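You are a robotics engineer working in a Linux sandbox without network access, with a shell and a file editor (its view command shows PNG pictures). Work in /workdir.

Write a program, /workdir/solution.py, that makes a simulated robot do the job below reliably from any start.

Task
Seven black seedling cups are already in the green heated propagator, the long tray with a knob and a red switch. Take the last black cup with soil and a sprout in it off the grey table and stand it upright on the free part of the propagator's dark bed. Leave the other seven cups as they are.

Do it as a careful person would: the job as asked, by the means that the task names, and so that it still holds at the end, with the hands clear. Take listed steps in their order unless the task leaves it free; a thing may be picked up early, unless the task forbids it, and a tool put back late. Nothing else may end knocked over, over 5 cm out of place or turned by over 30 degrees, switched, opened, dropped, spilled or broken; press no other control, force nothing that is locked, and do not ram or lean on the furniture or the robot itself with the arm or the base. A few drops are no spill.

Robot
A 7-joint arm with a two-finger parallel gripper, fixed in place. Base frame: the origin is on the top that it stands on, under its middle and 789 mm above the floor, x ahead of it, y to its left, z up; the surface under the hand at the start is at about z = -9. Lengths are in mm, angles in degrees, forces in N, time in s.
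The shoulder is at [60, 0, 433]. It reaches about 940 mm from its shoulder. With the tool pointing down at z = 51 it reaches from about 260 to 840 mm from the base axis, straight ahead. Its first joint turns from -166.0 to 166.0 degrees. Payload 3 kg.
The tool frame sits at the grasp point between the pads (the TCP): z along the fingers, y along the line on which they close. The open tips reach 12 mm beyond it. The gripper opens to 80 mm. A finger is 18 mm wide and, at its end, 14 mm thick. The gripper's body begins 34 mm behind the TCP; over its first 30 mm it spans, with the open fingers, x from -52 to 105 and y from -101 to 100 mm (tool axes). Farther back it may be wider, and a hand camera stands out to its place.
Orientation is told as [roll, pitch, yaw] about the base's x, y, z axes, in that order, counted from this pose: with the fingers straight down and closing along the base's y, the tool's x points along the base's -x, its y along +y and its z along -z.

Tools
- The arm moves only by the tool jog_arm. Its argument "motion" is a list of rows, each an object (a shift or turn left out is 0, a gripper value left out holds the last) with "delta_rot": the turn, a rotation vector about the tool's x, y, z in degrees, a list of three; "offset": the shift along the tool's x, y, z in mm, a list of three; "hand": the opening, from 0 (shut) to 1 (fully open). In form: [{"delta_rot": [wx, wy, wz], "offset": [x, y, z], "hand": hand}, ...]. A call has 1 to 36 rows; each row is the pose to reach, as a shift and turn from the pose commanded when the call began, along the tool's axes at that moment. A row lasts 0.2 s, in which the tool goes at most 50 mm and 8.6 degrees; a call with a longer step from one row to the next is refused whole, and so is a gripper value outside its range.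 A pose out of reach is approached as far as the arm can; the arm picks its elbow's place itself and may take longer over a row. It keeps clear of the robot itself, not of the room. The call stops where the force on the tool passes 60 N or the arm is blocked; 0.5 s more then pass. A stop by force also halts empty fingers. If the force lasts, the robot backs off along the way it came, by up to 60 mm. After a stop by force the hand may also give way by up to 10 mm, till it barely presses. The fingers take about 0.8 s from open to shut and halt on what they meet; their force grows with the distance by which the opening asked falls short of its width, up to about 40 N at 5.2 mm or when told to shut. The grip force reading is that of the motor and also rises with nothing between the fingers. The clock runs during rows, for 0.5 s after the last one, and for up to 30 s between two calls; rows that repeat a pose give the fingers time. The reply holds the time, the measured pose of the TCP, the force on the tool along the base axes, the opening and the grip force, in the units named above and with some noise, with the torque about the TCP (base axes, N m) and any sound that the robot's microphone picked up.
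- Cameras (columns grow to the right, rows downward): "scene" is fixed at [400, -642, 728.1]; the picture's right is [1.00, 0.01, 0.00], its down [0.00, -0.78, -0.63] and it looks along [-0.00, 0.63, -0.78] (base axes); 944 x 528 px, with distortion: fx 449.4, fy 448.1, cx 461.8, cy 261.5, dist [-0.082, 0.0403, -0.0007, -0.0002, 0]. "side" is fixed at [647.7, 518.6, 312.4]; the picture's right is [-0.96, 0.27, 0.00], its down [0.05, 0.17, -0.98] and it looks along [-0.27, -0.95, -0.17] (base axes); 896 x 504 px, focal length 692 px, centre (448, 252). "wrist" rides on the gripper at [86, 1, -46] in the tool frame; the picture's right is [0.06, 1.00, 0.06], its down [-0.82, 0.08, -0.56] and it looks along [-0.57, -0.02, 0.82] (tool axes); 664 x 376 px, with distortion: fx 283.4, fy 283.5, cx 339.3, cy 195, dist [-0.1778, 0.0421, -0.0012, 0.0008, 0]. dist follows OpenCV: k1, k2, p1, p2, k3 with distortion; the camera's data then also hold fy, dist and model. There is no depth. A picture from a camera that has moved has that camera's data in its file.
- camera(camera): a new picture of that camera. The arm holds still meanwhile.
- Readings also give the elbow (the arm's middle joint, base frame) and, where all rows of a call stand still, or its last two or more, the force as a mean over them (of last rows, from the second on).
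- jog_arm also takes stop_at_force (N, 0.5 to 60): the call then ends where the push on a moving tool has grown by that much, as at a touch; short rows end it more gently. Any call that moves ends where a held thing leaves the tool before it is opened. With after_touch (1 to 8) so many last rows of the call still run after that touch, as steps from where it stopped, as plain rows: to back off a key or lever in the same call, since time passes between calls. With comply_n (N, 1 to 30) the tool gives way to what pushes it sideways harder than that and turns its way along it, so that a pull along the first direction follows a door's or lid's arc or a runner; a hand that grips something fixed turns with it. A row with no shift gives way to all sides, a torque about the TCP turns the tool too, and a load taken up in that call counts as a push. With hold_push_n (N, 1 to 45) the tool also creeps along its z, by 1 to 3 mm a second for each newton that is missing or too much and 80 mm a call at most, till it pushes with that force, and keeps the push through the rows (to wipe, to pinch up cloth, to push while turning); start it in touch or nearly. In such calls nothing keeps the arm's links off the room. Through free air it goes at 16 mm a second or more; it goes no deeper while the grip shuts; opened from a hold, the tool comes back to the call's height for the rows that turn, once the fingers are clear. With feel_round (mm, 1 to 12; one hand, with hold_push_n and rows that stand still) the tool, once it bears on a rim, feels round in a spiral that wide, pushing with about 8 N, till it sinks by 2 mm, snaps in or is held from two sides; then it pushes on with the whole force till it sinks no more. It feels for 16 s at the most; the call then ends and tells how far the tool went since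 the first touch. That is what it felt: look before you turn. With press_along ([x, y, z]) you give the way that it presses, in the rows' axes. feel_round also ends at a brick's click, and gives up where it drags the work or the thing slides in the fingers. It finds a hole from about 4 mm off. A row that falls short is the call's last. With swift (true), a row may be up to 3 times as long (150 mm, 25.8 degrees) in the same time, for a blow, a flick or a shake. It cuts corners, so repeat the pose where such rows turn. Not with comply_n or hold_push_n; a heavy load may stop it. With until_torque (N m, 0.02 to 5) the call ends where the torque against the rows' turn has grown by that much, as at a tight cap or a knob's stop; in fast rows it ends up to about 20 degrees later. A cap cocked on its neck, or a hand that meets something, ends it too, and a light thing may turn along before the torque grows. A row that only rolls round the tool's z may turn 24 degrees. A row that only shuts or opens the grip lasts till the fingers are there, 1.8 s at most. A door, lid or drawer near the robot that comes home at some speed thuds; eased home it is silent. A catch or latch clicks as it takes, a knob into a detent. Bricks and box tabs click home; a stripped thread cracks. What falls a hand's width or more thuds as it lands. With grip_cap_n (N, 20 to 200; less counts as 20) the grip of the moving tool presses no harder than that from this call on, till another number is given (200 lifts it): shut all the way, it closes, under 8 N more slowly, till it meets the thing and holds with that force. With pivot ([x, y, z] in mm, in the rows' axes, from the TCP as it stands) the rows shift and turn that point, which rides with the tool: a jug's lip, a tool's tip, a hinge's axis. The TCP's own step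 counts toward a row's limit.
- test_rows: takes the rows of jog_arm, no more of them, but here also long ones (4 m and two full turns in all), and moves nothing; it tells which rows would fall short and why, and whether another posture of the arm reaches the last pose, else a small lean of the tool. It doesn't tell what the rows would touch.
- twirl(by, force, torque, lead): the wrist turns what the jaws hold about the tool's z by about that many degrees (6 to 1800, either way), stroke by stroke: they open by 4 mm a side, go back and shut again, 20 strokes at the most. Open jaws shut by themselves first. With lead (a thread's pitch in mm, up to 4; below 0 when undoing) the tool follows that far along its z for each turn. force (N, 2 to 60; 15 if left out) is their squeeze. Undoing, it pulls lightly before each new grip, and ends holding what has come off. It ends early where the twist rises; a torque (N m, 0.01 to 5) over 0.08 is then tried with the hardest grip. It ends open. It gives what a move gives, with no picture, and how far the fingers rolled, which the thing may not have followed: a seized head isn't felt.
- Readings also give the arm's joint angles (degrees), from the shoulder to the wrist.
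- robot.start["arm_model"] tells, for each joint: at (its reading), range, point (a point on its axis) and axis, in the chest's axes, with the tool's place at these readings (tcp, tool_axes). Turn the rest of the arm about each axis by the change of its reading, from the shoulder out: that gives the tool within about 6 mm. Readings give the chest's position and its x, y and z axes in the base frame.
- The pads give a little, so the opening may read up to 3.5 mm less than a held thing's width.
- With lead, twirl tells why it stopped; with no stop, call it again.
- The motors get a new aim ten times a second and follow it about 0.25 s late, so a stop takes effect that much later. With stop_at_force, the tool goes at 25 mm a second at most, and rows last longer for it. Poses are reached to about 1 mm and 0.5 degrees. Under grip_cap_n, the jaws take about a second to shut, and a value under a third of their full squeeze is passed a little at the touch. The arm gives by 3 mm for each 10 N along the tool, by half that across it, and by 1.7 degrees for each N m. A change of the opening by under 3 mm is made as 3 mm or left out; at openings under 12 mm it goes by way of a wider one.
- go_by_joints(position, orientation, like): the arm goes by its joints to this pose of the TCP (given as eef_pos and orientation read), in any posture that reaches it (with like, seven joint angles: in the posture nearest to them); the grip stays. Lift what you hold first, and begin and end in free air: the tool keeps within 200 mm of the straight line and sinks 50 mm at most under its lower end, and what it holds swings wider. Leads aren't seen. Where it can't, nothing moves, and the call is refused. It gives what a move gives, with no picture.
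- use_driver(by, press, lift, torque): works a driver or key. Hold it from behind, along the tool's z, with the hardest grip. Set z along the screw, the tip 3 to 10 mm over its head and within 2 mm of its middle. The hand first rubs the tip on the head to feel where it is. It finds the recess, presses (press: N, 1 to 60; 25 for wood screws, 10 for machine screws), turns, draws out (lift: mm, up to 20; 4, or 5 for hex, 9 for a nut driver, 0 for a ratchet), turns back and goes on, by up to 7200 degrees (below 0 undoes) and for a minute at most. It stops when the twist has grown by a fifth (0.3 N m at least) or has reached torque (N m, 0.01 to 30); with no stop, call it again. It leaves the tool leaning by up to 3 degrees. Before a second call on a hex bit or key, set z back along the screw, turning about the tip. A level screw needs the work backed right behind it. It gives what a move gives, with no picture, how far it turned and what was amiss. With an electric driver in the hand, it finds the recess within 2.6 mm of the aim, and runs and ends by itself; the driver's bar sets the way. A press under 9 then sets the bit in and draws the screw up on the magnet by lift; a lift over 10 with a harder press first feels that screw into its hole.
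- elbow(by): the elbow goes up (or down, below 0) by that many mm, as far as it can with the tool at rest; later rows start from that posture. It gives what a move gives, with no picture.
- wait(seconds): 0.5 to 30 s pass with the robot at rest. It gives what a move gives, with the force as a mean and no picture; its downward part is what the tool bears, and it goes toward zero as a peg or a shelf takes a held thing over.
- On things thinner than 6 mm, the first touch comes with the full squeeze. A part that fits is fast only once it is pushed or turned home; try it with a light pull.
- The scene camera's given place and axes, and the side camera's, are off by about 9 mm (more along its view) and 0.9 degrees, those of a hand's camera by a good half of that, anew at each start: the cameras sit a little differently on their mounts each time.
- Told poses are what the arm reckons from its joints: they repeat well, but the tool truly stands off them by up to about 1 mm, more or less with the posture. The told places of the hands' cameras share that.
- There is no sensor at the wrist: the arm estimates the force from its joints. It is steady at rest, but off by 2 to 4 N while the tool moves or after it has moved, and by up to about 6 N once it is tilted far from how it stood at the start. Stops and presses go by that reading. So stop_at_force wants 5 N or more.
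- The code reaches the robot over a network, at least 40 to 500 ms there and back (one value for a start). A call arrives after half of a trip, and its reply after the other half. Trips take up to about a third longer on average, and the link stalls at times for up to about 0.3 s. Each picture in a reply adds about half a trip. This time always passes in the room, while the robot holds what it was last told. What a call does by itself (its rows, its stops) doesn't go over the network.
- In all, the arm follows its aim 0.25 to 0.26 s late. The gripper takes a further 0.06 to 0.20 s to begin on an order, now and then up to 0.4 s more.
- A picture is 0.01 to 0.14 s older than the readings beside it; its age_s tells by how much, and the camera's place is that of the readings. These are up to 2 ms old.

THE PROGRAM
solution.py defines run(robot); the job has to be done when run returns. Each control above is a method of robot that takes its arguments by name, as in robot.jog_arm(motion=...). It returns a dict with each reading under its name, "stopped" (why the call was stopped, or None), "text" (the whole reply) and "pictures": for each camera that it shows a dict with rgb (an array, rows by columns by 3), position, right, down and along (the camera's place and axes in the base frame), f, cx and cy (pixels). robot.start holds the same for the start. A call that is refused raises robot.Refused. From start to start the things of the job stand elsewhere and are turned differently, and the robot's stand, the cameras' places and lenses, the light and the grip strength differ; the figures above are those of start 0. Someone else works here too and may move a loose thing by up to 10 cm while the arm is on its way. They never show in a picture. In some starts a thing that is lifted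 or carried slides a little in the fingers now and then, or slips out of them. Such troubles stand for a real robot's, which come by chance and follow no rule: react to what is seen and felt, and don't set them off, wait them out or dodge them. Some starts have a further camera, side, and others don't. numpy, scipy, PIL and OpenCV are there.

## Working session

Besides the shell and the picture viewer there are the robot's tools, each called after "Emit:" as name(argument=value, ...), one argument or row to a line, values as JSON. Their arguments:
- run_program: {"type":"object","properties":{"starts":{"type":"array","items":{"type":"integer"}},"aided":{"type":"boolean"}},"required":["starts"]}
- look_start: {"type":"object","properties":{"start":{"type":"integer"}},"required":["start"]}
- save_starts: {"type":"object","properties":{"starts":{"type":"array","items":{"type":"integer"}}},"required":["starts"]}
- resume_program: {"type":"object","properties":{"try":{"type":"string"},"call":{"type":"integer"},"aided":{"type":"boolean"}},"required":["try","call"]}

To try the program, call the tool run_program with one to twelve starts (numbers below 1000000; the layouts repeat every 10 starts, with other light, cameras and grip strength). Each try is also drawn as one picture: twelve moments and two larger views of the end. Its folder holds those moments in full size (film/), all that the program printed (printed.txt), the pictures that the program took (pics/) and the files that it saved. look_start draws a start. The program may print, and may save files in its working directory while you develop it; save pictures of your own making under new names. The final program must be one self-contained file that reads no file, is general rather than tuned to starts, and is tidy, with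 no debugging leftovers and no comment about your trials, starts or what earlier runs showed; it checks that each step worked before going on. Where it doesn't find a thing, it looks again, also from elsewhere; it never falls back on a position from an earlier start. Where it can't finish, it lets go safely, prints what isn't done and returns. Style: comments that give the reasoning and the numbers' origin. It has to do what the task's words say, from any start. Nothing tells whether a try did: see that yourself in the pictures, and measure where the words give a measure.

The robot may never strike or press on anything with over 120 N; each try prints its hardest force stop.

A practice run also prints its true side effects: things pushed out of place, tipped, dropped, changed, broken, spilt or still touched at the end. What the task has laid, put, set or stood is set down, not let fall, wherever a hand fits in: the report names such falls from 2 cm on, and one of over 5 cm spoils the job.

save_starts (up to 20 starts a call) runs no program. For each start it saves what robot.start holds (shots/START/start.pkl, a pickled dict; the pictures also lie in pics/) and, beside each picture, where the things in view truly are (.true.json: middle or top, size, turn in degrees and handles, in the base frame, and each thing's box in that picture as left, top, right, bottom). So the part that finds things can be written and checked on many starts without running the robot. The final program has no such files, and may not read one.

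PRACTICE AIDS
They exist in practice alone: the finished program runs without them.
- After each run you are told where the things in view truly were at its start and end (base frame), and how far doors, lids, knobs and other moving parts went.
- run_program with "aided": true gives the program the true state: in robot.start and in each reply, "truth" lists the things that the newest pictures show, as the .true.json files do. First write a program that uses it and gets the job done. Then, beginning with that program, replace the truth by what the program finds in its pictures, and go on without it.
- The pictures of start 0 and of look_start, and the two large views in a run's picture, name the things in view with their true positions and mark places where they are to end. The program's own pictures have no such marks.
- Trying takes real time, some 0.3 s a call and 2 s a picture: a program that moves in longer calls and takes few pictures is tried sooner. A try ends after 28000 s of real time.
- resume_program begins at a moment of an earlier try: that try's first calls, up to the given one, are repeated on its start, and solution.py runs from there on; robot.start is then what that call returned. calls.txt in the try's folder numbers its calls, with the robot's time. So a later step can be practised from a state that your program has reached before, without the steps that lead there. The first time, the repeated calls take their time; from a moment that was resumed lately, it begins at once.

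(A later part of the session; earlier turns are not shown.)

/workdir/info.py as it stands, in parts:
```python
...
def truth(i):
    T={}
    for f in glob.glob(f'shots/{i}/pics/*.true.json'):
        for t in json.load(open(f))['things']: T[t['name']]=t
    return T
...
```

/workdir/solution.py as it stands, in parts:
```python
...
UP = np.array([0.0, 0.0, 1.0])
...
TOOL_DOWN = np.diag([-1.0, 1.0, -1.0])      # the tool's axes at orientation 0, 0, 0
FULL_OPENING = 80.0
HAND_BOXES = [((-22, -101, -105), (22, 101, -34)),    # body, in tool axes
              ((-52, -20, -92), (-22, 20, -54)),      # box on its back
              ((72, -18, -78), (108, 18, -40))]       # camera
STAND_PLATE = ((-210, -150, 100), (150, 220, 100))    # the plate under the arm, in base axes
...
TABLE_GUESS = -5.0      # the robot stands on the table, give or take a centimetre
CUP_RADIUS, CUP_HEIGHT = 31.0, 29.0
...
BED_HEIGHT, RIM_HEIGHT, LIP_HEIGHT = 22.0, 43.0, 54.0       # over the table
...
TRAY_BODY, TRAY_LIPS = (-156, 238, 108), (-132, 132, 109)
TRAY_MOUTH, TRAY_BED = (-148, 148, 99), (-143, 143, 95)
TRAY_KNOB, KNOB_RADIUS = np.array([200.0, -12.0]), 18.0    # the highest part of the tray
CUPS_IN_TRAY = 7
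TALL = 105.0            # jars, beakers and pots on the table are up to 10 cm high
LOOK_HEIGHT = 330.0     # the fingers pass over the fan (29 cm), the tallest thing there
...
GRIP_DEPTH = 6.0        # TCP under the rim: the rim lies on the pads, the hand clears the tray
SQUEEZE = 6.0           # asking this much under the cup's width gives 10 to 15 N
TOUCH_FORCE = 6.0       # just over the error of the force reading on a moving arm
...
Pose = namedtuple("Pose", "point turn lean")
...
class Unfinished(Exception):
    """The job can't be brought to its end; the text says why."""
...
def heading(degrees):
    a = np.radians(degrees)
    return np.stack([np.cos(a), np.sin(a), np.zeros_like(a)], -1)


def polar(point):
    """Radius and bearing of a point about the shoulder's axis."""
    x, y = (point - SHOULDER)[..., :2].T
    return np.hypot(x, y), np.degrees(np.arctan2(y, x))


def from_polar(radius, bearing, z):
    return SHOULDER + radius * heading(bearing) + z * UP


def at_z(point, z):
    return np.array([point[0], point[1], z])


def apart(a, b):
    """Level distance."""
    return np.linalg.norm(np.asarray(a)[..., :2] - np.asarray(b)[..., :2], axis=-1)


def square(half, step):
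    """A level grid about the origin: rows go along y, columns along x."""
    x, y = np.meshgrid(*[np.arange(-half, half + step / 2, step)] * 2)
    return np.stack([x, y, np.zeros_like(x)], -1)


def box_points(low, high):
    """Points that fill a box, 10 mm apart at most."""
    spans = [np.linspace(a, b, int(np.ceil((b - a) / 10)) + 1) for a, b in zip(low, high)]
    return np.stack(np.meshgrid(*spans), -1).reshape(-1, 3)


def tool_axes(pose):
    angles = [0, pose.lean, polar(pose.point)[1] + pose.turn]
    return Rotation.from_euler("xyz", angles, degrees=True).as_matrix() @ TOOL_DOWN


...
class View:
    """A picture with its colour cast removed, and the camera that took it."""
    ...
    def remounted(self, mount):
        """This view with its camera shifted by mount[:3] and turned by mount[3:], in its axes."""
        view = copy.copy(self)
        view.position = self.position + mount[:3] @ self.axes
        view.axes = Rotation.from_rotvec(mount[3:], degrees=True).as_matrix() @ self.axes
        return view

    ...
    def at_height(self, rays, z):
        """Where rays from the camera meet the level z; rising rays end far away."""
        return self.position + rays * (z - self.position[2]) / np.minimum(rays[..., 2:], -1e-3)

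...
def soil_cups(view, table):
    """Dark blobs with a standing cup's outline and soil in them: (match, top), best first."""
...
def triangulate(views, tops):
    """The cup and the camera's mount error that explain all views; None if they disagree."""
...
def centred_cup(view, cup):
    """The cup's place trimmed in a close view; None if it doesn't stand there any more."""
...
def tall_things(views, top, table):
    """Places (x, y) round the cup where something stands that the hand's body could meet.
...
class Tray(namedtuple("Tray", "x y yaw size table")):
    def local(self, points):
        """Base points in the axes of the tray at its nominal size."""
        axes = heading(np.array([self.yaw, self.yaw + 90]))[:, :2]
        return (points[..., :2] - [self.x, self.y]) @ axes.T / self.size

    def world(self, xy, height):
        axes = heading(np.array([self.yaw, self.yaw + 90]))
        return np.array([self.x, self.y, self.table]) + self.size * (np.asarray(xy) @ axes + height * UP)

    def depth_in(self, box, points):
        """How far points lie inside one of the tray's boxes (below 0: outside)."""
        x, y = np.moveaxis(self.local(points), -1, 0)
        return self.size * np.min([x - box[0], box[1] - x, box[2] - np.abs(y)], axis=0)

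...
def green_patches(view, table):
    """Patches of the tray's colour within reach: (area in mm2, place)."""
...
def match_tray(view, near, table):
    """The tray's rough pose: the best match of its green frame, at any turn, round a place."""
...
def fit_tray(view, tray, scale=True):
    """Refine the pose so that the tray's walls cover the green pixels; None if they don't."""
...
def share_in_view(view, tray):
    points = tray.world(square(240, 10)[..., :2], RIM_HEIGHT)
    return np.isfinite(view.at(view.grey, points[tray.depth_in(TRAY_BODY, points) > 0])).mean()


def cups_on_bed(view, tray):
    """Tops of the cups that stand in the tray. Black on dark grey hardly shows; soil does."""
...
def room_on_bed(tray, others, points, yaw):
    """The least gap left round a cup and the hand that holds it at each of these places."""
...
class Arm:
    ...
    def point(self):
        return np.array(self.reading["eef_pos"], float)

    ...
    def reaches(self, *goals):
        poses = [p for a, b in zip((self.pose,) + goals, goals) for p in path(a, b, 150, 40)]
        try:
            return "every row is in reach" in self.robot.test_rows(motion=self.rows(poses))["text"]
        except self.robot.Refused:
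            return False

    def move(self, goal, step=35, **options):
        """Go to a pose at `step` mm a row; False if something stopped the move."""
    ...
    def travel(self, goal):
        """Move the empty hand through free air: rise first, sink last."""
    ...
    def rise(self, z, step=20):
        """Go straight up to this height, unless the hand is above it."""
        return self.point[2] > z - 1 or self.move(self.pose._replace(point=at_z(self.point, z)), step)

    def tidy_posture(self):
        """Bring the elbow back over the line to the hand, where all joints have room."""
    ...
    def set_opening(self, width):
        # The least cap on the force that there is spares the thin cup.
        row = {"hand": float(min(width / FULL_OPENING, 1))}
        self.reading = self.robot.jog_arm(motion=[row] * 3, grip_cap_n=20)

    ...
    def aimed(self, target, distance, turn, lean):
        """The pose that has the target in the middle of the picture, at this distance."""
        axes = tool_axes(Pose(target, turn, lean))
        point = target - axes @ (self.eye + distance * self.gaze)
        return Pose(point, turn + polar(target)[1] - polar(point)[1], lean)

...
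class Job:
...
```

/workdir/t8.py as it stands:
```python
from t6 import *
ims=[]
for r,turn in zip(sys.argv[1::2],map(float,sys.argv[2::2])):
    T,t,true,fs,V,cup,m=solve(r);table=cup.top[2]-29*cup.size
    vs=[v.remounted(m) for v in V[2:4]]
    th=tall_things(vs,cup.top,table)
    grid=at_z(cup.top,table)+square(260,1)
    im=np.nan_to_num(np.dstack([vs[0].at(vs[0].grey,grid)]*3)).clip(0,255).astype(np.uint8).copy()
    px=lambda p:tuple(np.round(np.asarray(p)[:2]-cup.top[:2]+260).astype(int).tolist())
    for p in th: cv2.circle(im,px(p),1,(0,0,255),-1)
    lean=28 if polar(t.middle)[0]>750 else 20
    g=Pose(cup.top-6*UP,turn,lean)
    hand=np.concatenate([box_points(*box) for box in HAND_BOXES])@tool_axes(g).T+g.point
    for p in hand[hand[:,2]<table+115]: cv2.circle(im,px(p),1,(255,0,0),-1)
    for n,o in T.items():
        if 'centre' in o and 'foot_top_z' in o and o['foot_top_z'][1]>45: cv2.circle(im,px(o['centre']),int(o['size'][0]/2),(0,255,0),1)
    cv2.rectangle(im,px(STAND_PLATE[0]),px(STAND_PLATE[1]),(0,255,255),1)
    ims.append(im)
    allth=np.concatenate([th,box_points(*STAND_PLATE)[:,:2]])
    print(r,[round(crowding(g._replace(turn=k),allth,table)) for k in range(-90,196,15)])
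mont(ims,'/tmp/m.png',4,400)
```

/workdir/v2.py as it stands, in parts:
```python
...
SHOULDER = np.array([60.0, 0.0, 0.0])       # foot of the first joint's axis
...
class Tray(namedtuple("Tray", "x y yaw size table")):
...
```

```bash
cd /workdir && cp solution.py main.py && cat > ed.py <<'E'
class Ed:
    def __init__(s,f='main.py'): s.f=f;s.s=open(f).read()
    def rep(s,a,b):
        assert s.s.count(a)==1,(s.s.count(a),a)
        s.s=s.s.replace(a,b)
    def between(s,a,b,new):
        assert s.s.count(a)==1,(s.s.count(a),a)
        i=s.s.index(a);j=s.s.index(b,i+1) if b else len(s.s)
        s.s=s.s[:i]+new+s.s[j:]
    def save(s): open(s.f,'w').write(s.s)
E
python3 - <<'E'
from ed import Ed
e=Ed()
e.rep('''HAND_BOXES = [((-22, -101, -105), (22, 101, -34)),    # body, in tool axes
              ((-52, -20, -92), (-22, 20, -54)),      # box on its back
              ((72, -18, -78), (108, 18, -40))]       # camera
''','''HAND_BOXES = [((-22, -101, -105), (22, 101, -34)),    # body, in tool axes
              ((-52, -20, -92), (-22, 20, -54)),      # box on its back
              ((72, -18, -78), (108, 18, -40)),       # camera
              ((-9, -54, -34), (9, -40, 12)),         # open fingers
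              ((-9, 40, -34), (9, 54, 12))]
''')
e.rep('''def tall_things(views, top, table):
    """Places (x, y) round the cup where something stands that the hand's body could meet.
''','''def obstacles(views, top, table):
    """Points in the air round the cup that are taken up by other things.
''')
e.between("    near = square(200, 4)\n","# ---------------------------------------------------------------- the propagator",'''    things = []
    for height in (20, 45, 70, 95):
        points = at_z(top, table + height) + square(200, 4)
        cells = [(v.at_height(points - v.position, table) - top + half) / step for v in views]
        taken = np.all([ndimage.map_coordinates(raised, [c[..., 1], c[..., 0]], order=0)
                        for c in cells], axis=0)
        things.append(points[ndimage.binary_opening(taken, iterations=2)])      # without specks
    return np.concatenate(things)


def crowding(pose, things):
    """How much the things intrude on a 25 mm margin round the hand."""
    hand = np.concatenate([box_points(*box) for box in HAND_BOXES]) @ tool_axes(pose).T + pose.point
    return np.sum(np.maximum(1 - cKDTree(hand).query(things)[0] / 25, 0) ** 2)


''')
e.rep('''    raised[apart(grid, top) < CUP_RADIUS + 20] = False      # the cup itself
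    raised = ndimage.binary_fill_holes(ndimage.gaussian_filter(1.0 * raised, 2) > 0.12)
''','''    raised = ndimage.binary_fill_holes(ndimage.gaussian_filter(1.0 * raised, 2) > 0.12)
    for view in views:      # the cup itself is no obstacle
        raised[apart(grid, view.at_height(top - view.position, table)) < CUP_RADIUS + 20] = False
''')
e.between("def room_on_bed(","# ---------------------------------------------------------------- the arm",'''def gap_on_bed(tray, others, points, radius=CUP_RADIUS):
    """The gap from a circle at each of these places to the nearest wall or cup."""
    gaps = [tray.depth_in(TRAY_BED, points)] + [apart(points, other) - CUP_RADIUS for other in others]
    return np.min(gaps, axis=0) - radius


def room_for_hand(tray, others, points, yaw):
    """The least gap left round the opened hand at each of these places."""
    ahead, across = heading(yaw), heading(yaw + 90)
    # A finger, as two circles: it spans 37 to 51 mm out and, leaning, 30 mm in width.
    gaps = [gap_on_bed(tray, others, points + a * ahead + b * across, 11)
            for a in (-7, 7) for b in (-44, 44)]
    # The low edge of the leaning hand's body passes over the rim, but not over the knob.
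    knob = tray.world(TRAY_KNOB, 0)
    gaps += [apart(points + 35 * ahead + b * across, knob) - KNOB_RADIUS - 15 for b in range(-90, 91, 30)]
    return np.min(gaps, axis=0)


def roomiest_spot(tray, others, reach):
    """The hand's pose, up to this radius, that stands the cup with the most room round it."""
    points = tray.world(square(110, 2)[..., :2].reshape(-1, 2), BED_HEIGHT) + (CUP_HEIGHT - GRIP_DEPTH) * UP
    radius, bearing = polar(points)
    # By the links' lengths, fingers that point back by 20 degrees reach 710 mm, and fingers
    # that point away reach 837 mm at 20 degrees and 850 mm at 28. More lean gains little and
    # brings the hand's body within 10 mm of the tray's lips.
    lean = np.interp(radius, [770, 820], [20, 28])
    options = []
    for twist in (0, -15, 15):
        turn = np.where(radius < 680, 0, 180) + twist
        room = np.minimum(gap_on_bed(tray, others, points), room_for_hand(tray, others, points, bearing + turn))
        # Room beyond 15 mm is worth less than an arm that isn't stretched right out.
        score = np.minimum(room, 12 + room / 5) - 0.5 * np.maximum(radius - 830, 0) - 0.05 * abs(twist)
        score[(room < 3) | (radius > reach)] = -np.inf
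        best = score.argmax()
        options.append((score[best], Pose(points[best], turn[best], lean[best])))
    score, spot = max(options, key=lambda option: option[0])
    if not np.isfinite(score):
        raise Unfinished("the bed has no free spot within reach")
    return spot


''')
e.between("class Job:",None,'''class Job:
    def __init__(self, robot):
        self.robot, self.arm = robot, Arm(robot)
        self.table = TABLE_GUESS
        self.mount = np.zeros(6)    # the hand camera's error
        self.reach = 848.0          # the farthest spot to consider
        self.tray = None
        self.tray_view = None       # the last picture of the whole tray, as its camera told it
        self.others_local = None    # the cups that were in the tray, in its axes
        self.grasp = None           # the pose in which the cup was taken
        self.blocked = []           # grasps on the way to which the hand met something

    @property
    def carry_height(self):
        """The held cup's foot clears the tall things by 15 mm."""
        return self.table + TALL + 15 + CUP_HEIGHT - GRIP_DEPTH

    @property
    def others(self):
        return self.tray.world(self.others_local, BED_HEIGHT + CUP_HEIGHT)

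    def above(self, pose):
        return pose._replace(point=at_z(pose.point, self.carry_height))

    def look(self):
        return self.arm.look().remounted(self.mount)

    def search(self, at_hand=()):
        """Yield lists of views: those at hand, the fixed cameras, then a sweep of the hand."""
        def fixed():
            return [View(self.robot.camera(camera=name)["pictures"][name])
                    for name in self.robot.start["pictures"] if name != "wrist"]

        yield list(at_hand)
        yield fixed()
        bearings = np.arange(-120, 121, 40) * (1 if polar(self.arm.point)[1] < 0 else -1)
        for lean, sweep in ((35, bearings), (5, bearings[::-1])):    # looking down, then outward
            for bearing in sweep:
                self.arm.travel(Pose(from_polar(430, bearing, LOOK_HEIGHT), 0, lean))
                self.arm.tidy_posture()
                yield [self.look()]
            yield fixed()       # the arm hides other things by now

    # -- the tray

    def look_at_tray(self, place):
        """Picture the whole tray, which is expected near this place; True if it is there."""
        tray = self.tray
        for _ in range(3):
            # The tray fits the picture best along its width. Staying short of its middle
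            # keeps the hand from the wall and the lamp.
            radius, bearing = polar(place)
            turn = (tray.yaw - bearing + 90) % 180 if tray else 90
            self.arm.travel(Pose(from_polar(np.clip(radius - 80, 430, 740), bearing, LOOK_HEIGHT), turn, 20))
            self.arm.tidy_posture()
            told = self.arm.look()
            view = told.remounted(self.mount)
            tray = fit_tray(view, match_tray(view, place, self.table))
            if tray is None:
                return False
            if share_in_view(view, tray) > 0.9:
                self.tray, self.tray_view = tray, told
                return True
            place = tray.middle
        return False

    def find_tray(self):
        for views in self.search(map(View, self.robot.start["pictures"].values())):
            patches = [patch for view in views for patch in green_patches(view, self.table)]
            for _, place in sorted(patches, key=lambda patch: -patch[0])[:3]:
                if self.look_at_tray(place):
                    return
        raise Unfinished("the propagator wasn't found")

    def bed_surveys(self):
        """Yield the cups in the tray as last pictured, then as seen anew from either side."""
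        for shift in (0, 50, -50):
            if not shift or self.look_at_tray(self.tray.middle + shift * heading(self.tray.yaw + 90)):
                yield cups_on_bed(self.tray_view.remounted(self.mount), self.tray)

    def note_other_cups(self):
        for tops in self.bed_surveys():
            if len(tops) == CUPS_IN_TRAY:
                self.others_local = self.tray.local(tops)
                return
        raise Unfinished("the seven cups in the propagator don't all show")

    def cup_in_tray(self):
        """The top of an eighth cup that shows its round of soil in the tray, or None."""
        if not self.look_at_tray(self.tray.middle):
            self.find_tray()
        for tops in self.bed_surveys():
            new = [top for top in tops if apart(top, self.others).min() > CUP_RADIUS]
            print("end", len(tops), np.round(new))
            if len(new) == 1:
                return new[0]
        return None

    def free_spot(self):
        """The best spot that the arm says it can reach."""
        while True:
            spot = roomiest_spot(self.tray, self.others, self.reach)
            if self.arm.reaches(self.above(spot), spot._replace(point=spot.point - OVERTRAVEL * UP)):
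                return spot
            self.reach = polar(spot.point)[0] - 4

    # -- the cup

    def loose_cups(self, view, ground):
        """Soil cups in a view that stand at this height over the table, but for the seven."""
        def possible(top):
            if ground:
                return gap_on_bed(self.tray, self.others, top) > -15
            return self.tray.depth_in(TRAY_BODY, top) < -15

        return [(match, top) for match, top in soil_cups(view, self.table + ground) if possible(top)]

    def viewpoints(self, top):
        """Two high poses side by side, then two low ones that face each other.

        Turning the hand between them is what parts the mount's error from the cup's place.
        Where the cup is near the robot they stay farther out, so that the arm doesn't fold up.
        """
        across = heading(polar(top)[1] + 90)
        poses = [self.arm.aimed(top + side * across, 400, 0, np.interp(polar(top)[0], [300, 750], [48, 5]))
                 for side in (-80, 80)]
        poses += [self.arm.aimed(top, 210, turn, 5) for turn in (-75, 75)]
        for pose in poses:
            radius, bearing = polar(pose.point)
            yield pose._replace(point=from_polar(np.clip(radius, 350, 740), bearing,
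                                                 max(pose.point[2], self.carry_height)))

    def measure_cup(self, top, ground=0.0):
        """Triangulate the cup near a place: the cup and the obstacles round it, or None."""
        for _ in range(3):      # anew, if it is moved in between
            views, tops = [], []
            for pose in self.viewpoints(top):
                self.arm.travel(pose)
                view = self.arm.look()
                # Someone may have moved it by 10 cm, and a fixed camera errs by up to 6 cm.
                seen = min((t for _, t in self.loose_cups(view, ground) if apart(t, top) < 170),
                           key=lambda t: apart(t, top), default=None)
                if not views:
                    if seen is None:
                        return None
                    self.arm.tidy_posture()
                # The mount and the table's height explain up to 25 mm between two views.
                moved = seen is None or apart(seen, top) > (25 if views else 45)
                top = top if seen is None else seen
                if moved:
                    break
                views.append(view)
                tops.append(seen)
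            else:
                fit = triangulate(views, tops)
                if fit and abs(fit[0].top[2] - top[2]) < 25:
                    cup, mount = fit
                    if not self.mount.any():
                        self.calibrate(cup, mount)
                    pair = [view.remounted(mount) for view in views[:2]]
                    return cup, obstacles(pair, cup.top, self.table + ground)
        return None

    def calibrate(self, cup, mount):
        """Take over the mount's error and the table's height, and measure the tray with them."""
        self.mount, self.table = mount, cup.top[2] - cup.size * CUP_HEIGHT
        tray = self.tray._replace(table=self.table)
        self.tray = fit_tray(self.tray_view.remounted(mount), tray) or tray
        self.note_other_cups()

    def find_cup(self):
        for views in self.search():
            sightings = [sighting for view in views for sighting in self.loose_cups(view, 0)]
            tried = []
            for _, top in sorted(sightings, key=lambda sighting: -sighting[0]):
                if 200 < polar(top)[0] < 850 and all(apart(top, other) > 80 for other in tried):
                    tried.append(top)
                    found = self.measure_cup(top)
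                    if found:
                        return found
        raise Unfinished("no upright cup with soil was found on the table")

    def choose_grasp(self, cup, things, spot):
        """The turn of the hand that keeps it clear of the things and gets it to the spot."""
        things = np.concatenate([things, box_points(*STAND_PLATE)])

        def cost(grasp):
            met = sum(np.cos(np.radians(grasp.turn - other.turn)) ** 4 for other in self.blocked
                      if apart(other.point, grasp.point) < 20)
            return crowding(grasp, things) + 300 * met + abs(grasp.turn) / 10

        grasps = [Pose(cup.top - GRIP_DEPTH * UP, turn, spot.lean) for turn in range(-90, 196, 15)]
        if self.tray.depth_in(TRAY_MOUTH, cup.top) > 0:
            grasps = [g for g in grasps
                      if room_for_hand(self.tray, self.others, g.point, polar(g.point)[1] + g.turn) > 0]
        for grasp in sorted(grasps, key=cost):
            if self.arm.reaches(self.above(grasp), grasp, self.above(grasp), self.above(spot), spot):
                return grasp
        raise Unfinished("the hand can't get at the cup")

    def take(self, cup, grasp):
        """Grip the cup; False if it isn't where it was measured or something is in the way."""
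        arm = self.arm
        arm.travel(self.above(grasp))
        # A last look from 55 mm over the grasp, where most of the rim still shows.
        if arm.move(grasp._replace(point=grasp.point + 55 * UP), 5, stop_at_force=GUARD_FORCE):
            cup = centred_cup(self.look(), cup)
            if cup is None:
                return False
            if arm.move(grasp._replace(point=cup.top - GRIP_DEPTH * UP), 4, stop_at_force=GUARD_FORCE):
                self.grasp = arm.pose
                return arm.grip(2 * CUP_RADIUS * cup.size)
        self.blocked.append(grasp)
        return False

    def set_down(self, pose):
        """Lower the cup till it bears, and let go; False if it is lost or held up on the way."""
        arm = self.arm
        # The cup can hang up to 18 mm lower than it was gripped before it leaves the pads.
        if not (arm.move(self.above(pose))
                and arm.move(pose._replace(point=pose.point + 22 * UP), 5, stop_at_force=GUARD_FORCE)):
            return False
        touched = np.inf
        for _ in range(4):
            free = arm.move(pose._replace(point=pose.point - OVERTRAVEL * UP), 1.2, stop_at_force=TOUCH_FORCE)
            if not arm.holding():
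                return False
            # An early touch is believed when it comes twice at the same height.
            if free or arm.point[2] < pose.point[2] + 2.5 or arm.point[2] > touched - 1.5:
                print("down", free, round(arm.point[2] - pose.point[2], 1), round(polar(pose.point)[0]), self.tray.local(pose.point).round())
                arm.set_opening(arm.reading["grip_width"] + 15)
                return True
            touched = arm.point[2]
        return False

    def deliver(self, spot):
        """Carry the cup to the bed and stand it there, unless it slips out before that."""
        arm = self.arm
        for _ in range(4):
            # From 60 mm short of the spot, the tray's end wall shows past the held cup.
            radius, bearing = polar(spot.point)
            halt = spot._replace(point=from_polar(radius - 60, bearing, self.carry_height))
            if arm.rise(self.carry_height) and arm.holding() and arm.move(halt) and arm.holding():
                view = self.look()
                tray = (fit_tray(view, self.tray, scale=False)
                        or fit_tray(view, match_tray(view, self.tray.middle, self.table), scale=False))
                if tray is None:
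                    raise Unfinished("the propagator isn't where it was")
                self.tray = tray
                spot = self.free_spot()._replace(lean=spot.lean)
                if self.set_down(spot):
                    return
            if not arm.holding():
                print("LOST", arm.reading["stopped"])
                return
        raise Unfinished("something is in the way to the bed")

    def withdraw(self):
        """Lift the empty hand out slowly, and open it once it is clear."""
        self.arm.rise(self.carry_height, 12)
        self.arm.set_opening(FULL_OPENING)

    def do(self):
        self.arm.set_opening(FULL_OPENING)
        self.find_tray()
        self.note_other_cups()
        found = None
        for _ in range(6):
            cup, things = found or self.find_cup()
            spot = self.free_spot()
            grasp = self.choose_grasp(cup, things, spot)
            print("cup", np.round(cup.top, 1), round(cup.size, 3), grasp.turn, round(crowding(grasp, things)))
            if self.take(cup, grasp):
                print(self.arm.reading["grip_width"], self.arm.reading["grip_force"], np.round(self.arm.reading["joint angles"]))
                self.deliver(spot)
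            self.withdraw()
            # Whether it was set down, missed or lost, the cup is now near the hand.
            near, ground = self.arm.point, 0.0
            top = self.cup_in_tray() if self.tray.depth_in(TRAY_BODY, near) > -60 else None
            if top is not None:
                # Clear of walls and cups, it has nothing to lean on: soil up means upright.
                if gap_on_bed(self.tray, self.others, top) > 1:
                    return
                near, ground = top, BED_HEIGHT
            found = self.measure_cup(at_z(near, self.table + ground + CUP_HEIGHT), ground)
        raise Unfinished("the cup couldn't be brought to the bed")

    def let_go(self):
        """Put a held cup back where it was taken, and lift the hand clear."""
        if self.arm.holding() and self.grasp and self.arm.rise(self.carry_height):
            self.set_down(self.grasp)
        if self.arm.holding():      # it bears on something, so it has no way to fall
            self.arm.set_opening(FULL_OPENING)
        self.withdraw()


def run(robot):
    job = Job(robot)
    try:
        job.do()
        print("The cup stands on the propagator's bed.")
    except (Unfinished, robot.Refused) as trouble:
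        print(f"Not done: the cup isn't known to stand on the propagator's bed, as {trouble}.")
        job.let_go()
''')
e.rep('''TOUCH_FORCE = 6.0       # just over the error of the force reading on a moving arm
''','''TOUCH_FORCE = 6.0       # just over the error of the force reading on a moving arm
GUARD_FORCE = 9.0       # ends a descent that should meet nothing
OVERTRAVEL = 7.0        # how far past the measured bed to feel for it: twice that measure's error
''')
e.rep('''    def holding(self):
''','''    def grip(self, width):
        """Close lightly on a thing this wide; False, with open jaws, if it isn't between them."""
        self.set_opening(width + 4)         # so that the jaws meet it slowly
        self.set_opening(width - SQUEEZE)
        if self.reading["grip_force"] < 6:
            self.set_opening(width - SQUEEZE - 3)       # the jaws' least step
        if self.holding() and abs(self.reading["grip_width"] - width) < 8:
            return True
        self.set_opening(FULL_OPENING)
        return False

    def holding(self):
''')
e.save()
E
cp main.py solution.py
python3 - <<'E'
s=open('/workdir/t8.py').read()
s=s.replace("tall_things(vs,cup.top,table)","obstacles(vs,cup.top,table)").replace("box_points(*STAND_PLATE)[:,:2]","box_points(*STAND_PLATE)").replace("allth,table)","allth)")
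s=s.replace("for p in th: cv2.circle(im,px(p),1,(0,0,255),-1)","for p in th: cv2.circle(im,px(p),1,(0,int(255-3.3*(p[2]-table-20)),255),-1)")
s=s.replace("    th=obst","    for v in vs: v.usable=v.usable.copy();v.usable[225:,:260]=False;v.usable[225:,390:]=False\n    th=obst")
open('/workdir/t8.py','w').write(s)
E
python3 t8.py 007_start0 0 011_start101 0 008_start102 0 008_start104 0 008_start105 -15 011_start106 -45 011_start107 0 008_start109 0
```

```text
007_start0 [0, 0, 0, 0, 0, 0, 0, 0, 0, 0, 0, 0, 0, 0, 0, 0, 0, 0, 0, 0]
011_start101 [0, 0, 0, 0, 4, 22, 44, 25, 1, 0, 0, 0, 0, 0, 2, 34, 42, 17, 1, 0]
008_start102 [0, 0, 0, 0, 0, 0, 0, 0, 0, 0, 1, 5, 8, 5, 0, 0, 0, 0, 0, 7]
008_start104 [0, 0, 0, 0, 0, 0, 0, 0, 0, 0, 0, 0, 0, 0, 0, 0, 0, 0, 0, 0]
008_start105 [0, 0, 0, 0, 0, 0, 0, 0, 0, 0, 0, 0, 0, 0, 0, 0, 0, 0, 0, 0]
011_start106 [1, 0, 0, 0, 0, 4, 12, 34, 63, 26, 4, 3, 4, 5, 9, 17, 42, 45, 19, 3]
011_start107 [0, 18, 69, 52, 21, 0, 0, 0, 1, 4, 4, 2, 0, 0, 0, 17, 55, 65, 22, 0]
008_start109 [1, 7, 11, 17, 20, 10, 1, 5, 11, 11, 9, 1, 6, 20, 20, 13, 7, 1, 0, 0]
```

View /tmp/m.png

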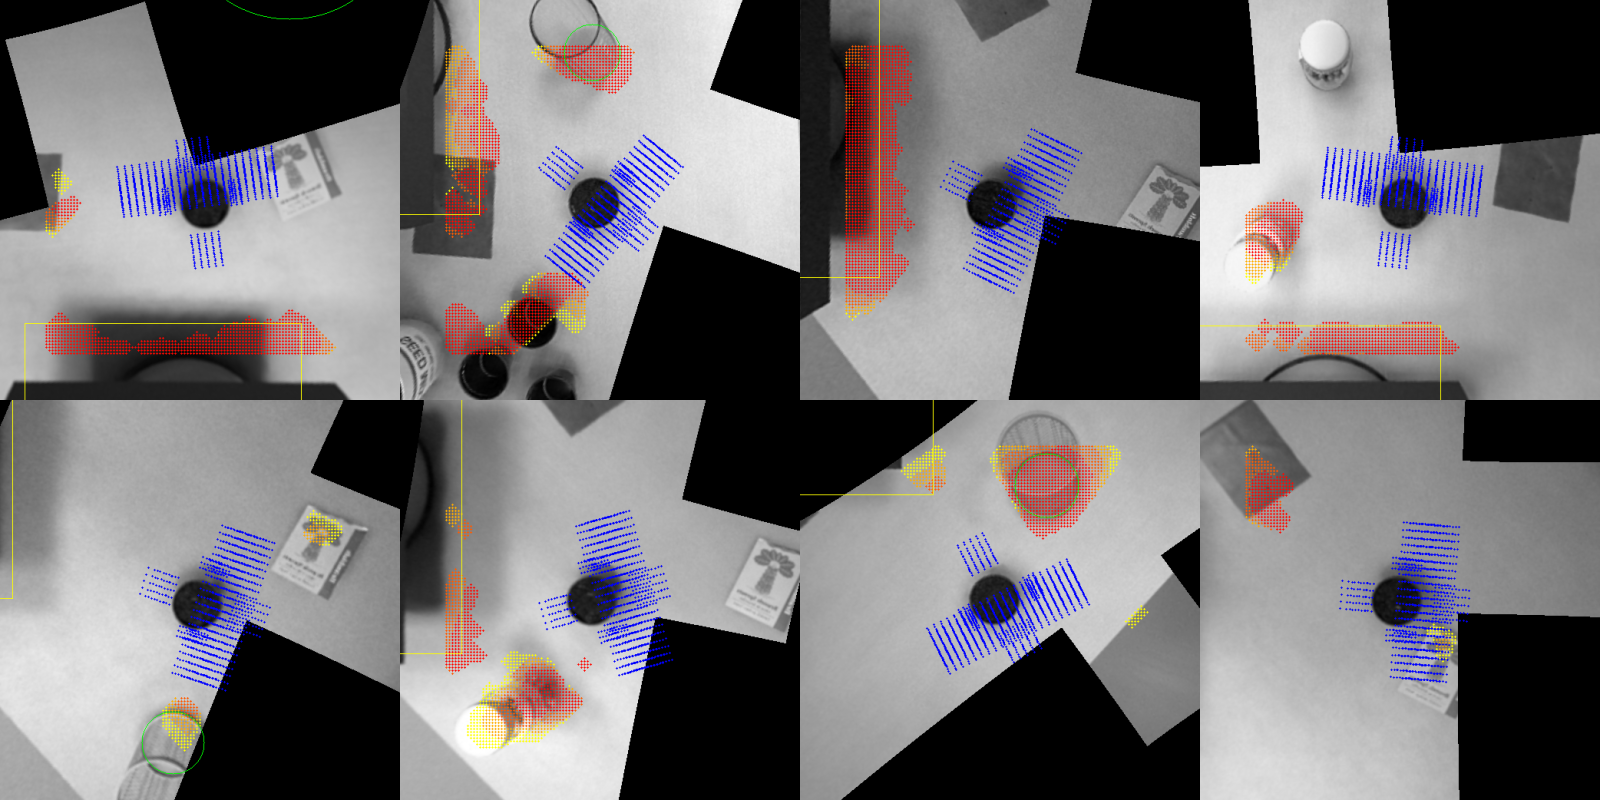

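```bash
cd /workdir && python3 - <<'E'
from ed import Ed
e=Ed()
e.rep('''        across = heading(polar(top)[1] + 90)
        poses = [self.arm.aimed(top + side * across, 400, 0, np.interp(polar(top)[0], [300, 750], [48, 5]))
                 for side in (-80, 80)]
''','''        radius, bearing = polar(top)
        # The high views aim 80 mm past the cup, or the fingers would hide what stands behind it.
        poses = [self.arm.aimed(top + 80 * heading(bearing) + side * heading(bearing + 90), 420, 0,
                                np.interp(radius, [300, 700], [38, 5])) for side in (-80, 80)]
''')
e.save()
E
cat > drop_harness.py <<'E'


_run = run
def run(robot):
    plan = list(PLAN)
    class Wrap:
        pending = False
        def __getattr__(self, name):
            return getattr(robot, name)
        def camera(self, camera):
            r = robot.camera(camera=camera)
            if self.pending:
                for t in (r.get("truth") or {}).get("things", []) if isinstance(r.get("truth"), dict) else (r.get("truth") or []):
                    if t["name"].startswith("dark sprout"):
                        print("  TRUE", {k: v for k, v in t.items() if k in ("centre", "size", "foot_top_z", "tilt", "up")})
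                        self.pending = False
            return r
        def jog_arm(self, motion, **kw):
            last = getattr(self, "last", None) if "last" in self.__dict__ else None
            if plan and last and last["grip_force"] > 2 and 40 < last["grip_width"] < 66 and "offset" in motion[-1]:
                axes = Rotation.from_euler("xyz", last["orientation"], degrees=True).as_matrix() @ TOOL_DOWN
                d = axes @ motion[-1]["offset"]
                kind = "carry" if np.hypot(*d[:2]) > 90 else "lift" if d[2] > 50 else "down" if d[2] < -50 else ""
                if kind == plan[0][0]:
                    k = max(int(plan.pop(0)[1] * len(motion)), 1)
                    motion = motion[:k] + [dict(m, hand=0.84) for m in (motion + [motion[-1]] * 3)[k:k + 3]]
                    kw = {}
                    self.last = dict(robot.jog_arm(motion=motion, **kw), stopped="harness drop " + kind)
                    self.pending = True
                    return self.last
            self.last = robot.jog_arm(motion=motion, **kw)
            return self.last
    _run(Wrap())
E
(cat main.py; echo 'PLAN=[("lift",0.7),("carry",0.15),("carry",0.25),("down",0.2)]'; cat drop_harness.py) > solution.py
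```

```text
(no output)
```

Emit:
run_program(
  starts=[120,121,125,127],
  aided=true,
)

```text
start 120: the program ran to its end; ended at 284 s after 168 calls; force stops 0; side effects: cup tipped; spilled 26 ml or g; cup was dropped, not set down; something was spilt; dark sprout seedling cup was let fall 11 cm into its place; picture: runs/013_start120/film.png
truly, at the start (base frame, mm): dark sprout seedling cup middle [19.0, -311.0, 5.0], turned -16.0 degrees; propagator bed top [605.0, -358.0, 13.0], turned 175.0 degrees; propagator switch middle [413.0, -266.0, 44.0], turned to -12.0 degrees (shut -12.0, open 12.0); thermostat dial middle [407.0, -328.0, 48.0], turned to 0.0 degrees (shut 0.0, open 270.0); seedling cup middle [650.0, -307.0, 27.0], turned 175.0 degrees; heated propagator middle [566.0, -355.0, 18.0], turned 175.0 degrees; jar lid middle [861.0, -91.0, 85.0], turned -173.0 degrees; seedling cup middle [615.0, -359.0, 27.0], turned 175.0 degrees; seedling cup middle [715.0, -313.0, 27.0], turned 175.0 degrees; propagator pointer middle [400.0, -409.0, 40.0], turned to 0.0 degrees (shut -125.0, open 125.0); bean seed jar middle [861.0, -91.0, 40.0], turned -173.0 degrees
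truly, at the end (base frame, mm): dark sprout seedling cup middle [267.0, -285.0, 8.0], turned 116.0 degrees; propagator bed top [605.0, -358.0, 13.0], turned 175.0 degrees; portion cup middle [-531.0, -212.0, 5.0], turned -105.0 degrees; portion cup middle [-464.0, -175.0, 5.0], turned -91.0 degrees; kitchen scale middle [-679.0, -239.0, 0.0], turned 177.0 degrees; kitchen scale tare button middle [-730.0, -150.0, 10.0], slid to -0.0 (shut 0.0, open 2.0); portion cup middle [-423.0, -264.0, 5.0], turned -82.0 degrees; portion cup middle [-367.0, -197.0, 5.0], turned -159.0 degrees; teaspoon middle [-534.0, -352.0, -2.0], turned -88.0 degrees; soil tub middle [-433.0, -391.0, 29.0], turned -141.0 degrees; cup lid middle [-647.0, -442.0, 18.0], turned -25.0 degrees
truly, parts that move: propagator switch turns from -12 (shut) to 12 (open) degrees: -12 at the start, -12 to -12 on the way, -12 at the end; thermostat dial turns from 0 (shut) to 270 (open) degrees: 0 at the start, 0 to 0 on the way, 0 at the end; propagator pointer turns from -125 (shut) to 125 (open) degrees: 0 at the start, 0 to 0 on the way, 0 at the end; desk fan vanes turns from 0 (shut) to 180 (open) degrees: 0 at the start, 0 to 0 on the way, 0 at the end; grow lamp switch turns from -12 (shut) to 12 (open) degrees: -12 at the start, -12 to -12 on the way, -12 at the end; radish drawer slides from 0 (shut) to 83 (open) mm: 0 at the start, 0 to 0 on the way, 0 at the end; basil drawer slides from 0 (shut) to 83 (open) mm: 0 at the start, 0 to 0 on the way, 0 at the end; leek drawer slides from 0 (shut) to 83 (open) mm: 0 at the start, 0 to 0 on the way, 0 at the end
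cup [  18.1 -311.7   23.6] 0.984 0 0
58.3 10.7 [-94.  38.  -2. 148.   8.  15.  -6.]
LOST harness drop lift
  TRUE {'centre': [20.0, -311.0, 5.0], 'size': [62.0, 62.0, 29.0], 'tilt': 0, 'foot_top_z': [-9.0, 20.0]}
cup [  19.6 -311.2   23.7] 0.992 0 0
58.7 9.0 [-94.  38.  -2. 148.   7.  14.  -5.]
LOST harness drop carry
  TRUE {'centre': [137.0, -304.0, 6.0], 'size': [62.0, 62.0, 29.0], 'tilt': 1, 'foot_top_z': [-9.0, 21.0]}
cup [ 137.2 -303.9   24.4] 0.988 0 0
58.5 11.1 [-90.  38.   8. 147. -27.  17.  20.]
LOST harness drop carry
  TRUE {'centre': [267.0, -285.0, 8.0], 'size': [62.0, 62.0, 29.0], 'tilt': 174, 'foot_top_z': [-11.0, 27.0]}
Not done: the cup isn't known to stand on the propagator's bed, as no upright cup with soil was found on the table.

start 121: the program ran to its end; ended at 258 s after 151 calls; force stops 0; side effects: cup tipped; spilled 10 ml or g; cup was dropped, not set down; something was spilt; dark sprout seedling cup was let fall 12 cm into its place; picture: runs/013_start121/film.png
truly, at the start (base frame, mm): dark sprout seedling cup middle [308.0, 202.0, 11.0], turned -124.0 degrees; propagator bed top [99.0, -625.0, 19.0], turned 86.0 degrees; propagator switch middle [188.0, -431.0, 50.0], turned to -12.0 degrees (shut -12.0, open 12.0); thermostat dial middle [125.0, -426.0, 54.0], turned to 0.0 degrees (shut 0.0, open 270.0); jar lid middle [264.0, -234.0, 91.0], turned -109.0 degrees; bean seed jar middle [264.0, -234.0, 46.0], turned -109.0 degrees; heated propagator middle [102.0, -585.0, 24.0], turned 86.0 degrees; seedling cup middle [99.0, -635.0, 33.0], turned 86.0 degrees; seedling cup middle [46.0, -596.0, 33.0], turned 86.0 degrees; seedling cup middle [152.0, -669.0, 33.0], turned 86.0 degrees; seedling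 cup middle [42.0, -661.0, 33.0], turned 86.0 degrees; seedling cup middle [94.0, -700.0, 33.0], turned 86.0 degrees; seed packet middle [101.0, -164.0, 1.0], its own corners [[129.0, -222.0, -1.0], [163.0, -145.0, -1.0], [74.0, -109.0, 2.0], [34.0, -181.0, 2.0]], 100% lying open; seedling cup middle [147.0, -734.0, 33.0], turned 86.0 degrees; seedling cup middle [37.0, -726.0, 33.0], turned 86.0 degrees
truly, at the end (base frame, mm): dark sprout seedling cup middle [374.0, -101.0, 22.0], turned 169.0 degrees; propagator bed top [99.0, -625.0, 19.0], turned 86.0 degrees; desk fan vanes middle [-222.0, -455.0, 188.0], turned to 0.0 degrees (shut 0.0, open 180.0); desk fan middle [-270.0, -477.0, 140.0], turned 114.0 degrees; cabbage drawer middle [-294.0, -290.0, 90.0], slid to 0.0 (shut 0.0, open 83.0); desk fan speed dial middle [-213.0, -451.0, 44.0], turned to 0.0 degrees (shut 0.0, open 120.0); radish drawer middle [-290.0, -193.0, 90.0], slid to 0.0 (shut 0.0, open 83.0); kale drawer middle [-294.0, -290.0, 25.0], slid to 0.0 (shut 0.0, open 83.0); propagator pointer middle [45.0, -421.0, 46.0], turned to 0.0 degrees (shut -125.0, open 125.0); seed chest middle [-294.0, -192.0, 65.0], turned 88.0 degrees; leek drawer middle [-290.0, -193.0, 25.0], slid to 0.0 (shut 0.0, open 83.0); lettuce drawer middle [-287.0, -95.0, 90.0], slid to 0.0 (shut 0.0, open 83.0); thermostat dial middle [125.0, -426.0, 54.0], turned to 0.0 degrees (shut 0.0, open 270.0); seedling cup middle [46.0, -596.0, 33.0], turned 86.0 degrees; basil drawer middle [-287.0, -95.0, 25.0], slid to 0.0 (shut 0.0, open 83.0); propagator switch middle [188.0, -431.0, 50.0], turned to -12.0 degrees (shut -12.0, open 12.0)
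truly, parts that move: propagator switch turns from -12 (shut) to 12 (open) degrees: -12 at the start, -12 to -12 on the way, -12 at the end; thermostat dial turns from 0 (shut) to 270 (open) degrees: 0 at the start, 0 to 0 on the way, 0 at the end; desk fan vanes turns from 0 (shut) to 180 (open) degrees: 0 at the start, 0 to 0 on the way, 0 at the end; desk fan speed dial turns from 0 (shut) to 120 (open) degrees: 0 at the start, 0 to 0 on the way, 0 at the end; cabbage drawer slides from 0 (shut) to 83 (open) mm: 0 at the start, 0 to 0 on the way, 0 at the end; radish drawer slides from 0 (shut) to 83 (open) mm: 0 at the start, 0 to 0 on the way, 0 at the end; kale drawer slides from 0 (shut) to 83 (open) mm: 0 at the start, 0 to 0 on the way, 0 at the end; leek drawer slides from 0 (shut) to 83 (open) mm: 0 at the start, 0 to 0 on the way, 0 at the end
cup [307.5 202.3  28.2] 1.006 30 0
57.6 10.9 [ 48.  37.  -7. 148. -20.  14.  -8.]
LOST harness drop lift
  TRUE {'centre': [310.0, 204.0, 11.0], 'size': [62.0, 62.0, 29.0], 'tilt': 0, 'foot_top_z': [-3.0, 26.0]}
cup [310.5 204.1  28.5] 1.008 30 0
57.9 9.5 [ 49.  37.  -7. 148. -18.  14.  -9.]
LOST harness drop carry
  TRUE {'centre': [368.0, 97.0, 11.0], 'size': [62.0, 62.0, 29.0], 'tilt': 0, 'foot_top_z': [-3.0, 26.0]}
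cup [368.3  96.8  28.5] 1.002 -15 4
57.9 10.3 [ 23.  37.  -3. 146.  28.  17.  -9.]
LOST harness drop carry
  TRUE {'centre': [374.0, -101.0, 22.0], 'size': [62.0, 62.0, 29.0], 'tilt': 71, 'foot_top_z': [-12.0, 56.0]}
Not done: the cup isn't known to stand on the propagator's bed, as no upright cup with soil was found on the table.

start 125: the program ran to its end; ended at 136 s after 83 calls; force stops 0; side effects: cup tipped; spilled 16 ml or g; cup was dropped, not set down; something was spilt; dark sprout seedling cup was let fall 12 cm into its place; picture: runs/013_start125/film.png
truly, at the start (base frame, mm): dark sprout seedling cup middle [393.0, 223.0, 13.0], turned 12.0 degrees; propagator bed top [832.0, 522.0, 20.0], turned -132.0 degrees; tweezer arm middle [390.0, -209.0, 3.0], turned to -0.0 degrees (shut 0.0, open 8.0); tweezers middle [380.0, -218.0, 3.0], turned 93.0 degrees; sprouts plant label middle [512.0, -267.0, -1.0], turned -134.0 degrees; damp paper round middle [625.0, -194.0, 3.0], its own corners [[623.0, -156.0, 3.0], [587.0, -196.0, 3.0], [627.0, -231.0, 3.0], [663.0, -192.0, 3.0]], 100% lying open; petri dish middle [625.0, -194.0, 5.0], turned -132.0 degrees; damp paper towel middle [302.0, -123.0, -1.0], its own corners [[296.0, -44.0, -1.0], [221.0, -148.0, -1.0], [306.0, -204.0, -1.0], [382.0, -98.0, -1.0]], 100% lying open; kale plant label middle [528.0, -289.0, -1.0], turned -133.0 degrees; lettuce drawer middle [761.0, -82.0, 92.0], slid to 0.0 (shut 0.0, open 83.0); leek plant label middle [544.0, -312.0, -1.0], turned -132.0 degrees; dibber middle [536.0, -373.0, 6.0], turned -62.0 degrees; basil drawer middle [761.0, -82.0, 27.0], slid to 0.0 (shut 0.0, open 83.0); pencil middle [597.0, -378.0, 2.0],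 turned -138.0 degrees; seed packet middle [546.0, 160.0, 2.0], its own corners [[560.0, 223.0, 0.0], [485.0, 183.0, 0.0], [533.0, 100.0, 4.0], [609.0, 132.0, 4.0]], 100% lying open; soil tub middle [215.0, -329.0, 36.0], turned -148.0 degrees
truly, at the end (base frame, mm): dark sprout seedling cup middle [407.0, 291.0, 16.0], turned -70.0 degrees; propagator bed top [832.0, 522.0, 20.0], turned -132.0 degrees
truly, parts that move: tweezer arm turns from 0 (shut) to 8 (open) degrees: -0 at the start, -0 to -0 on the way, -0 at the end; lettuce drawer slides from 0 (shut) to 83 (open) mm: 0 at the start, 0 to 0 on the way, 0 at the end; basil drawer slides from 0 (shut) to 83 (open) mm: 0 at the start, 0 to 0 on the way, 0 at the end; thermostat dial turns from 0 (shut) to 270 (open) degrees: 0 at the start, 0 to 0 on the way, 0 at the end; propagator switch turns from -12 (shut) to 12 (open) degrees: -12 at the start, -12 to -12 on the way, -12 at the end; desk fan vanes turns from 0 (shut) to 180 (open) degrees: 0 at the start, 0 to 0 on the way, 0 at the end; radish drawer slides from 0 (shut) to 83 (open) mm: 0 at the start, 0 to 0 on the way, 0 at the end; mister trigger turns from 0 (shut) to 20 (open) degrees: -0 at the start, -0 to -0 on the way, -0 at the end
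cup [393.6 221.6  31.4] 0.988 0 1
57.0 12.5 [ 54.  44. -16. 127.  22.  41. -16.]
LOST harness drop lift
  TRUE {'centre': [396.0, 223.0, 13.0], 'size': [62.0, 62.0, 29.0], 'tilt': 0, 'foot_top_z': [-2.0, 27.0]}
cup [396.7 222.   31.1] 0.989 0 0
57.0 12.5 [ 54.  44. -17. 127.  22.  41. -15.]
LOST harness drop carry
  TRUE {'centre': [407.0, 291.0, 16.0], 'size': [62.0, 62.0, 29.0], 'tilt': 176, 'foot_top_z': [-1.0, 33.0]}
Not done: the cup isn't known to stand on the propagator's bed, as no upright cup with soil was found on the table.

start 127: the program ran to its end; ended at 318 s after 205 calls; force stops 0; side effects: cup tipped; spilled 16 ml or g; cup was dropped, not set down; something was spilt; dark sprout seedling cup was let fall 10 cm into its place; picture: runs/013_start127/film.png
truly, at the start (base frame, mm): dark sprout seedling cup middle [236.0, 357.0, 10.0], turned -60.0 degrees; propagator bed top [512.0, -345.0, 18.0], turned 133.0 degrees; propagator switch middle [432.0, -147.0, 49.0], turned to -12.0 degrees (shut -12.0, open 12.0); thermostat dial middle [386.0, -190.0, 53.0], turned to 0.0 degrees (shut 0.0, open 270.0); heated propagator middle [485.0, -316.0, 23.0], turned 133.0 degrees; seedling cup middle [580.0, -337.0, 32.0], turned 133.0 degrees; seedling cup middle [519.0, -352.0, 32.0], turned 133.0 degrees; jar lid middle [438.0, 31.0, 90.0], turned 121.0 degrees; seedling cup middle [455.0, -364.0, 32.0], turned 133.0 degrees; seedling cup middle [563.0, -400.0, 32.0], turned 133.0 degrees; pea seed jar middle [438.0, 31.0, 45.0], turned 121.0 degrees; seedling cup middle [624.0, -385.0, 32.0], turned 133.0 degrees; seedling cup middle [499.0, -412.0, 32.0], turned 133.0 degrees; seedling cup middle [543.0, -460.0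, 32.0], turned 133.0 degrees; heated propagator cord middle [728.0, -511.0, 28.0]; seed packet middle [180.0, -26.0, -1.0], its own corners [[241.0, -46.0, -3.0], [208.0, 32.0, -2.0], [121.0, -8.0, 1.0], [145.0, -87.0, 1.0]], 100% lying open
truly, at the end (base frame, mm): dark sprout seedling cup middle [266.0, 261.0, 21.0], turned -97.0 degrees; propagator bed top [512.0, -345.0, 18.0], turned 133.0 degrees; jar lid middle [438.0, 31.0, 90.0], turned 121.0 degrees; pea seed jar middle [438.0, 31.0, 45.0], turned 121.0 degrees; propagator switch middle [432.0, -147.0, 49.0], turned to -12.0 degrees (shut -12.0, open 12.0); thermostat dial middle [386.0, -190.0, 53.0], turned to 0.0 degrees (shut 0.0, open 270.0)
truly, parts that move: propagator switch turns from -12 (shut) to 12 (open) degrees: -12 at the start, -12 to -12 on the way, -12 at the end; thermostat dial turns from 0 (shut) to 270 (open) degrees: 0 at the start, 0 to 0 on the way, 0 at the end; desk fan vanes turns from 0 (shut) to 180 (open) degrees: 0 at the start, 0 to 0 on the way, 0 at the end; grow lamp switch turns from -12 (shut) to 12 (open) degrees: -12 at the start, -12 to -12 on the way, -12 at the end; desk fan speed dial turns from 0 (shut) to 120 (open) degrees: 0 at the start, 0 to 0 on the way, 0 at the end; tweezer arm turns from 0 (shut) to 8 (open) degrees: -0 at the start, -0 to -0 on the way, -0 at the end; cabbage drawer slides from 0 (shut) to 83 (open) mm: 0 at the start, 0 to 0 on the way, 0 at the end; radish drawer slides from 0 (shut) to 83 (open) mm: 0 at the start, 0 to 0 on the way, 0 at the end
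cup [236.4 357.5  25.8] 0.996 0 0
57.8 14.8 [ 59.  41.   4. 134.  -7.  26.   5.]
LOST harness drop lift
  TRUE {'centre': [238.0, 357.0, 10.0], 'size': [62.0, 62.0, 29.0], 'tilt': 0, 'foot_top_z': [-4.0, 25.0]}
cup [238.  356.6  25.1] 0.995 0 0
57.9 14.5 [ 57.  41.   4. 134.  -8.  26.   6.]
LOST harness drop carry
  TRUE {'centre': [266.0, 261.0, 21.0], 'size': [62.0, 62.0, 29.0], 'tilt': 70, 'foot_top_z': [-19.0, 60.0]}
Not done: the cup isn't known to stand on the propagator's bed, as no upright cup with soil was found on the table.
```

```bash
cd /workdir && cat > t10.py <<'E'
from main import *;from info import *
im=np.full((620,1500,3),255,np.uint8);tall={}
for i in range(60):
    T=truth(i);b=T['propagator bed'];t=Tray(*b['top'][:2],b['yaw']%360,1,b['top'][2]-22)
    def px(p):
        x,y=t.local(np.array(p,float));return int(1130+y*0.6),int(200+x*0.6*0.75/0.75*1)-30
    for n,o in T.items():
        if 'centre' not in o or 'foot_top_z' not in o: continue
        h=o['foot_top_z'][1]-t.table
        if n.startswith('dark sprout'): cv2.circle(im,px(o['centre']),18,(0,160,0),-1);cv2.putText(im,str(i%10),px(o['centre']),0,0.5,(255,255,255),2)
        elif h>60:
            cv2.circle(im,px(o['centre']),int(0.3*max(o['size'][:2])),(0,0,255) if h>106 else (255,150,0),1)
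            tall.setdefault(n,[]).append(h)
            if h>106 and len(tall[n])==1: cv2.putText(im,n,px(o['centre']),0,0.45,(0,0,0),1)
    cv2.putText(im,'R%d'%(i%10),px(SHOULDER),0,0.6,(150,0,150),2)
    cv2.rectangle(im,px(t.world([-156,-108],0)),px(t.world([238,108],0)),(0,100,0),1)
cv2.imwrite('/tmp/m.png',im);print({n:round(max(h)) for n,h in tall.items()})
E
python3 t10.py
```

```text
{'seed chest': 137, 'lab beaker': 95, 'pen pot': 102, 'jar lid': 102, 'bean seed jar': 98, 'desk fan': 287, 'pea seed jar': 98, 'soil tub': 76}
```

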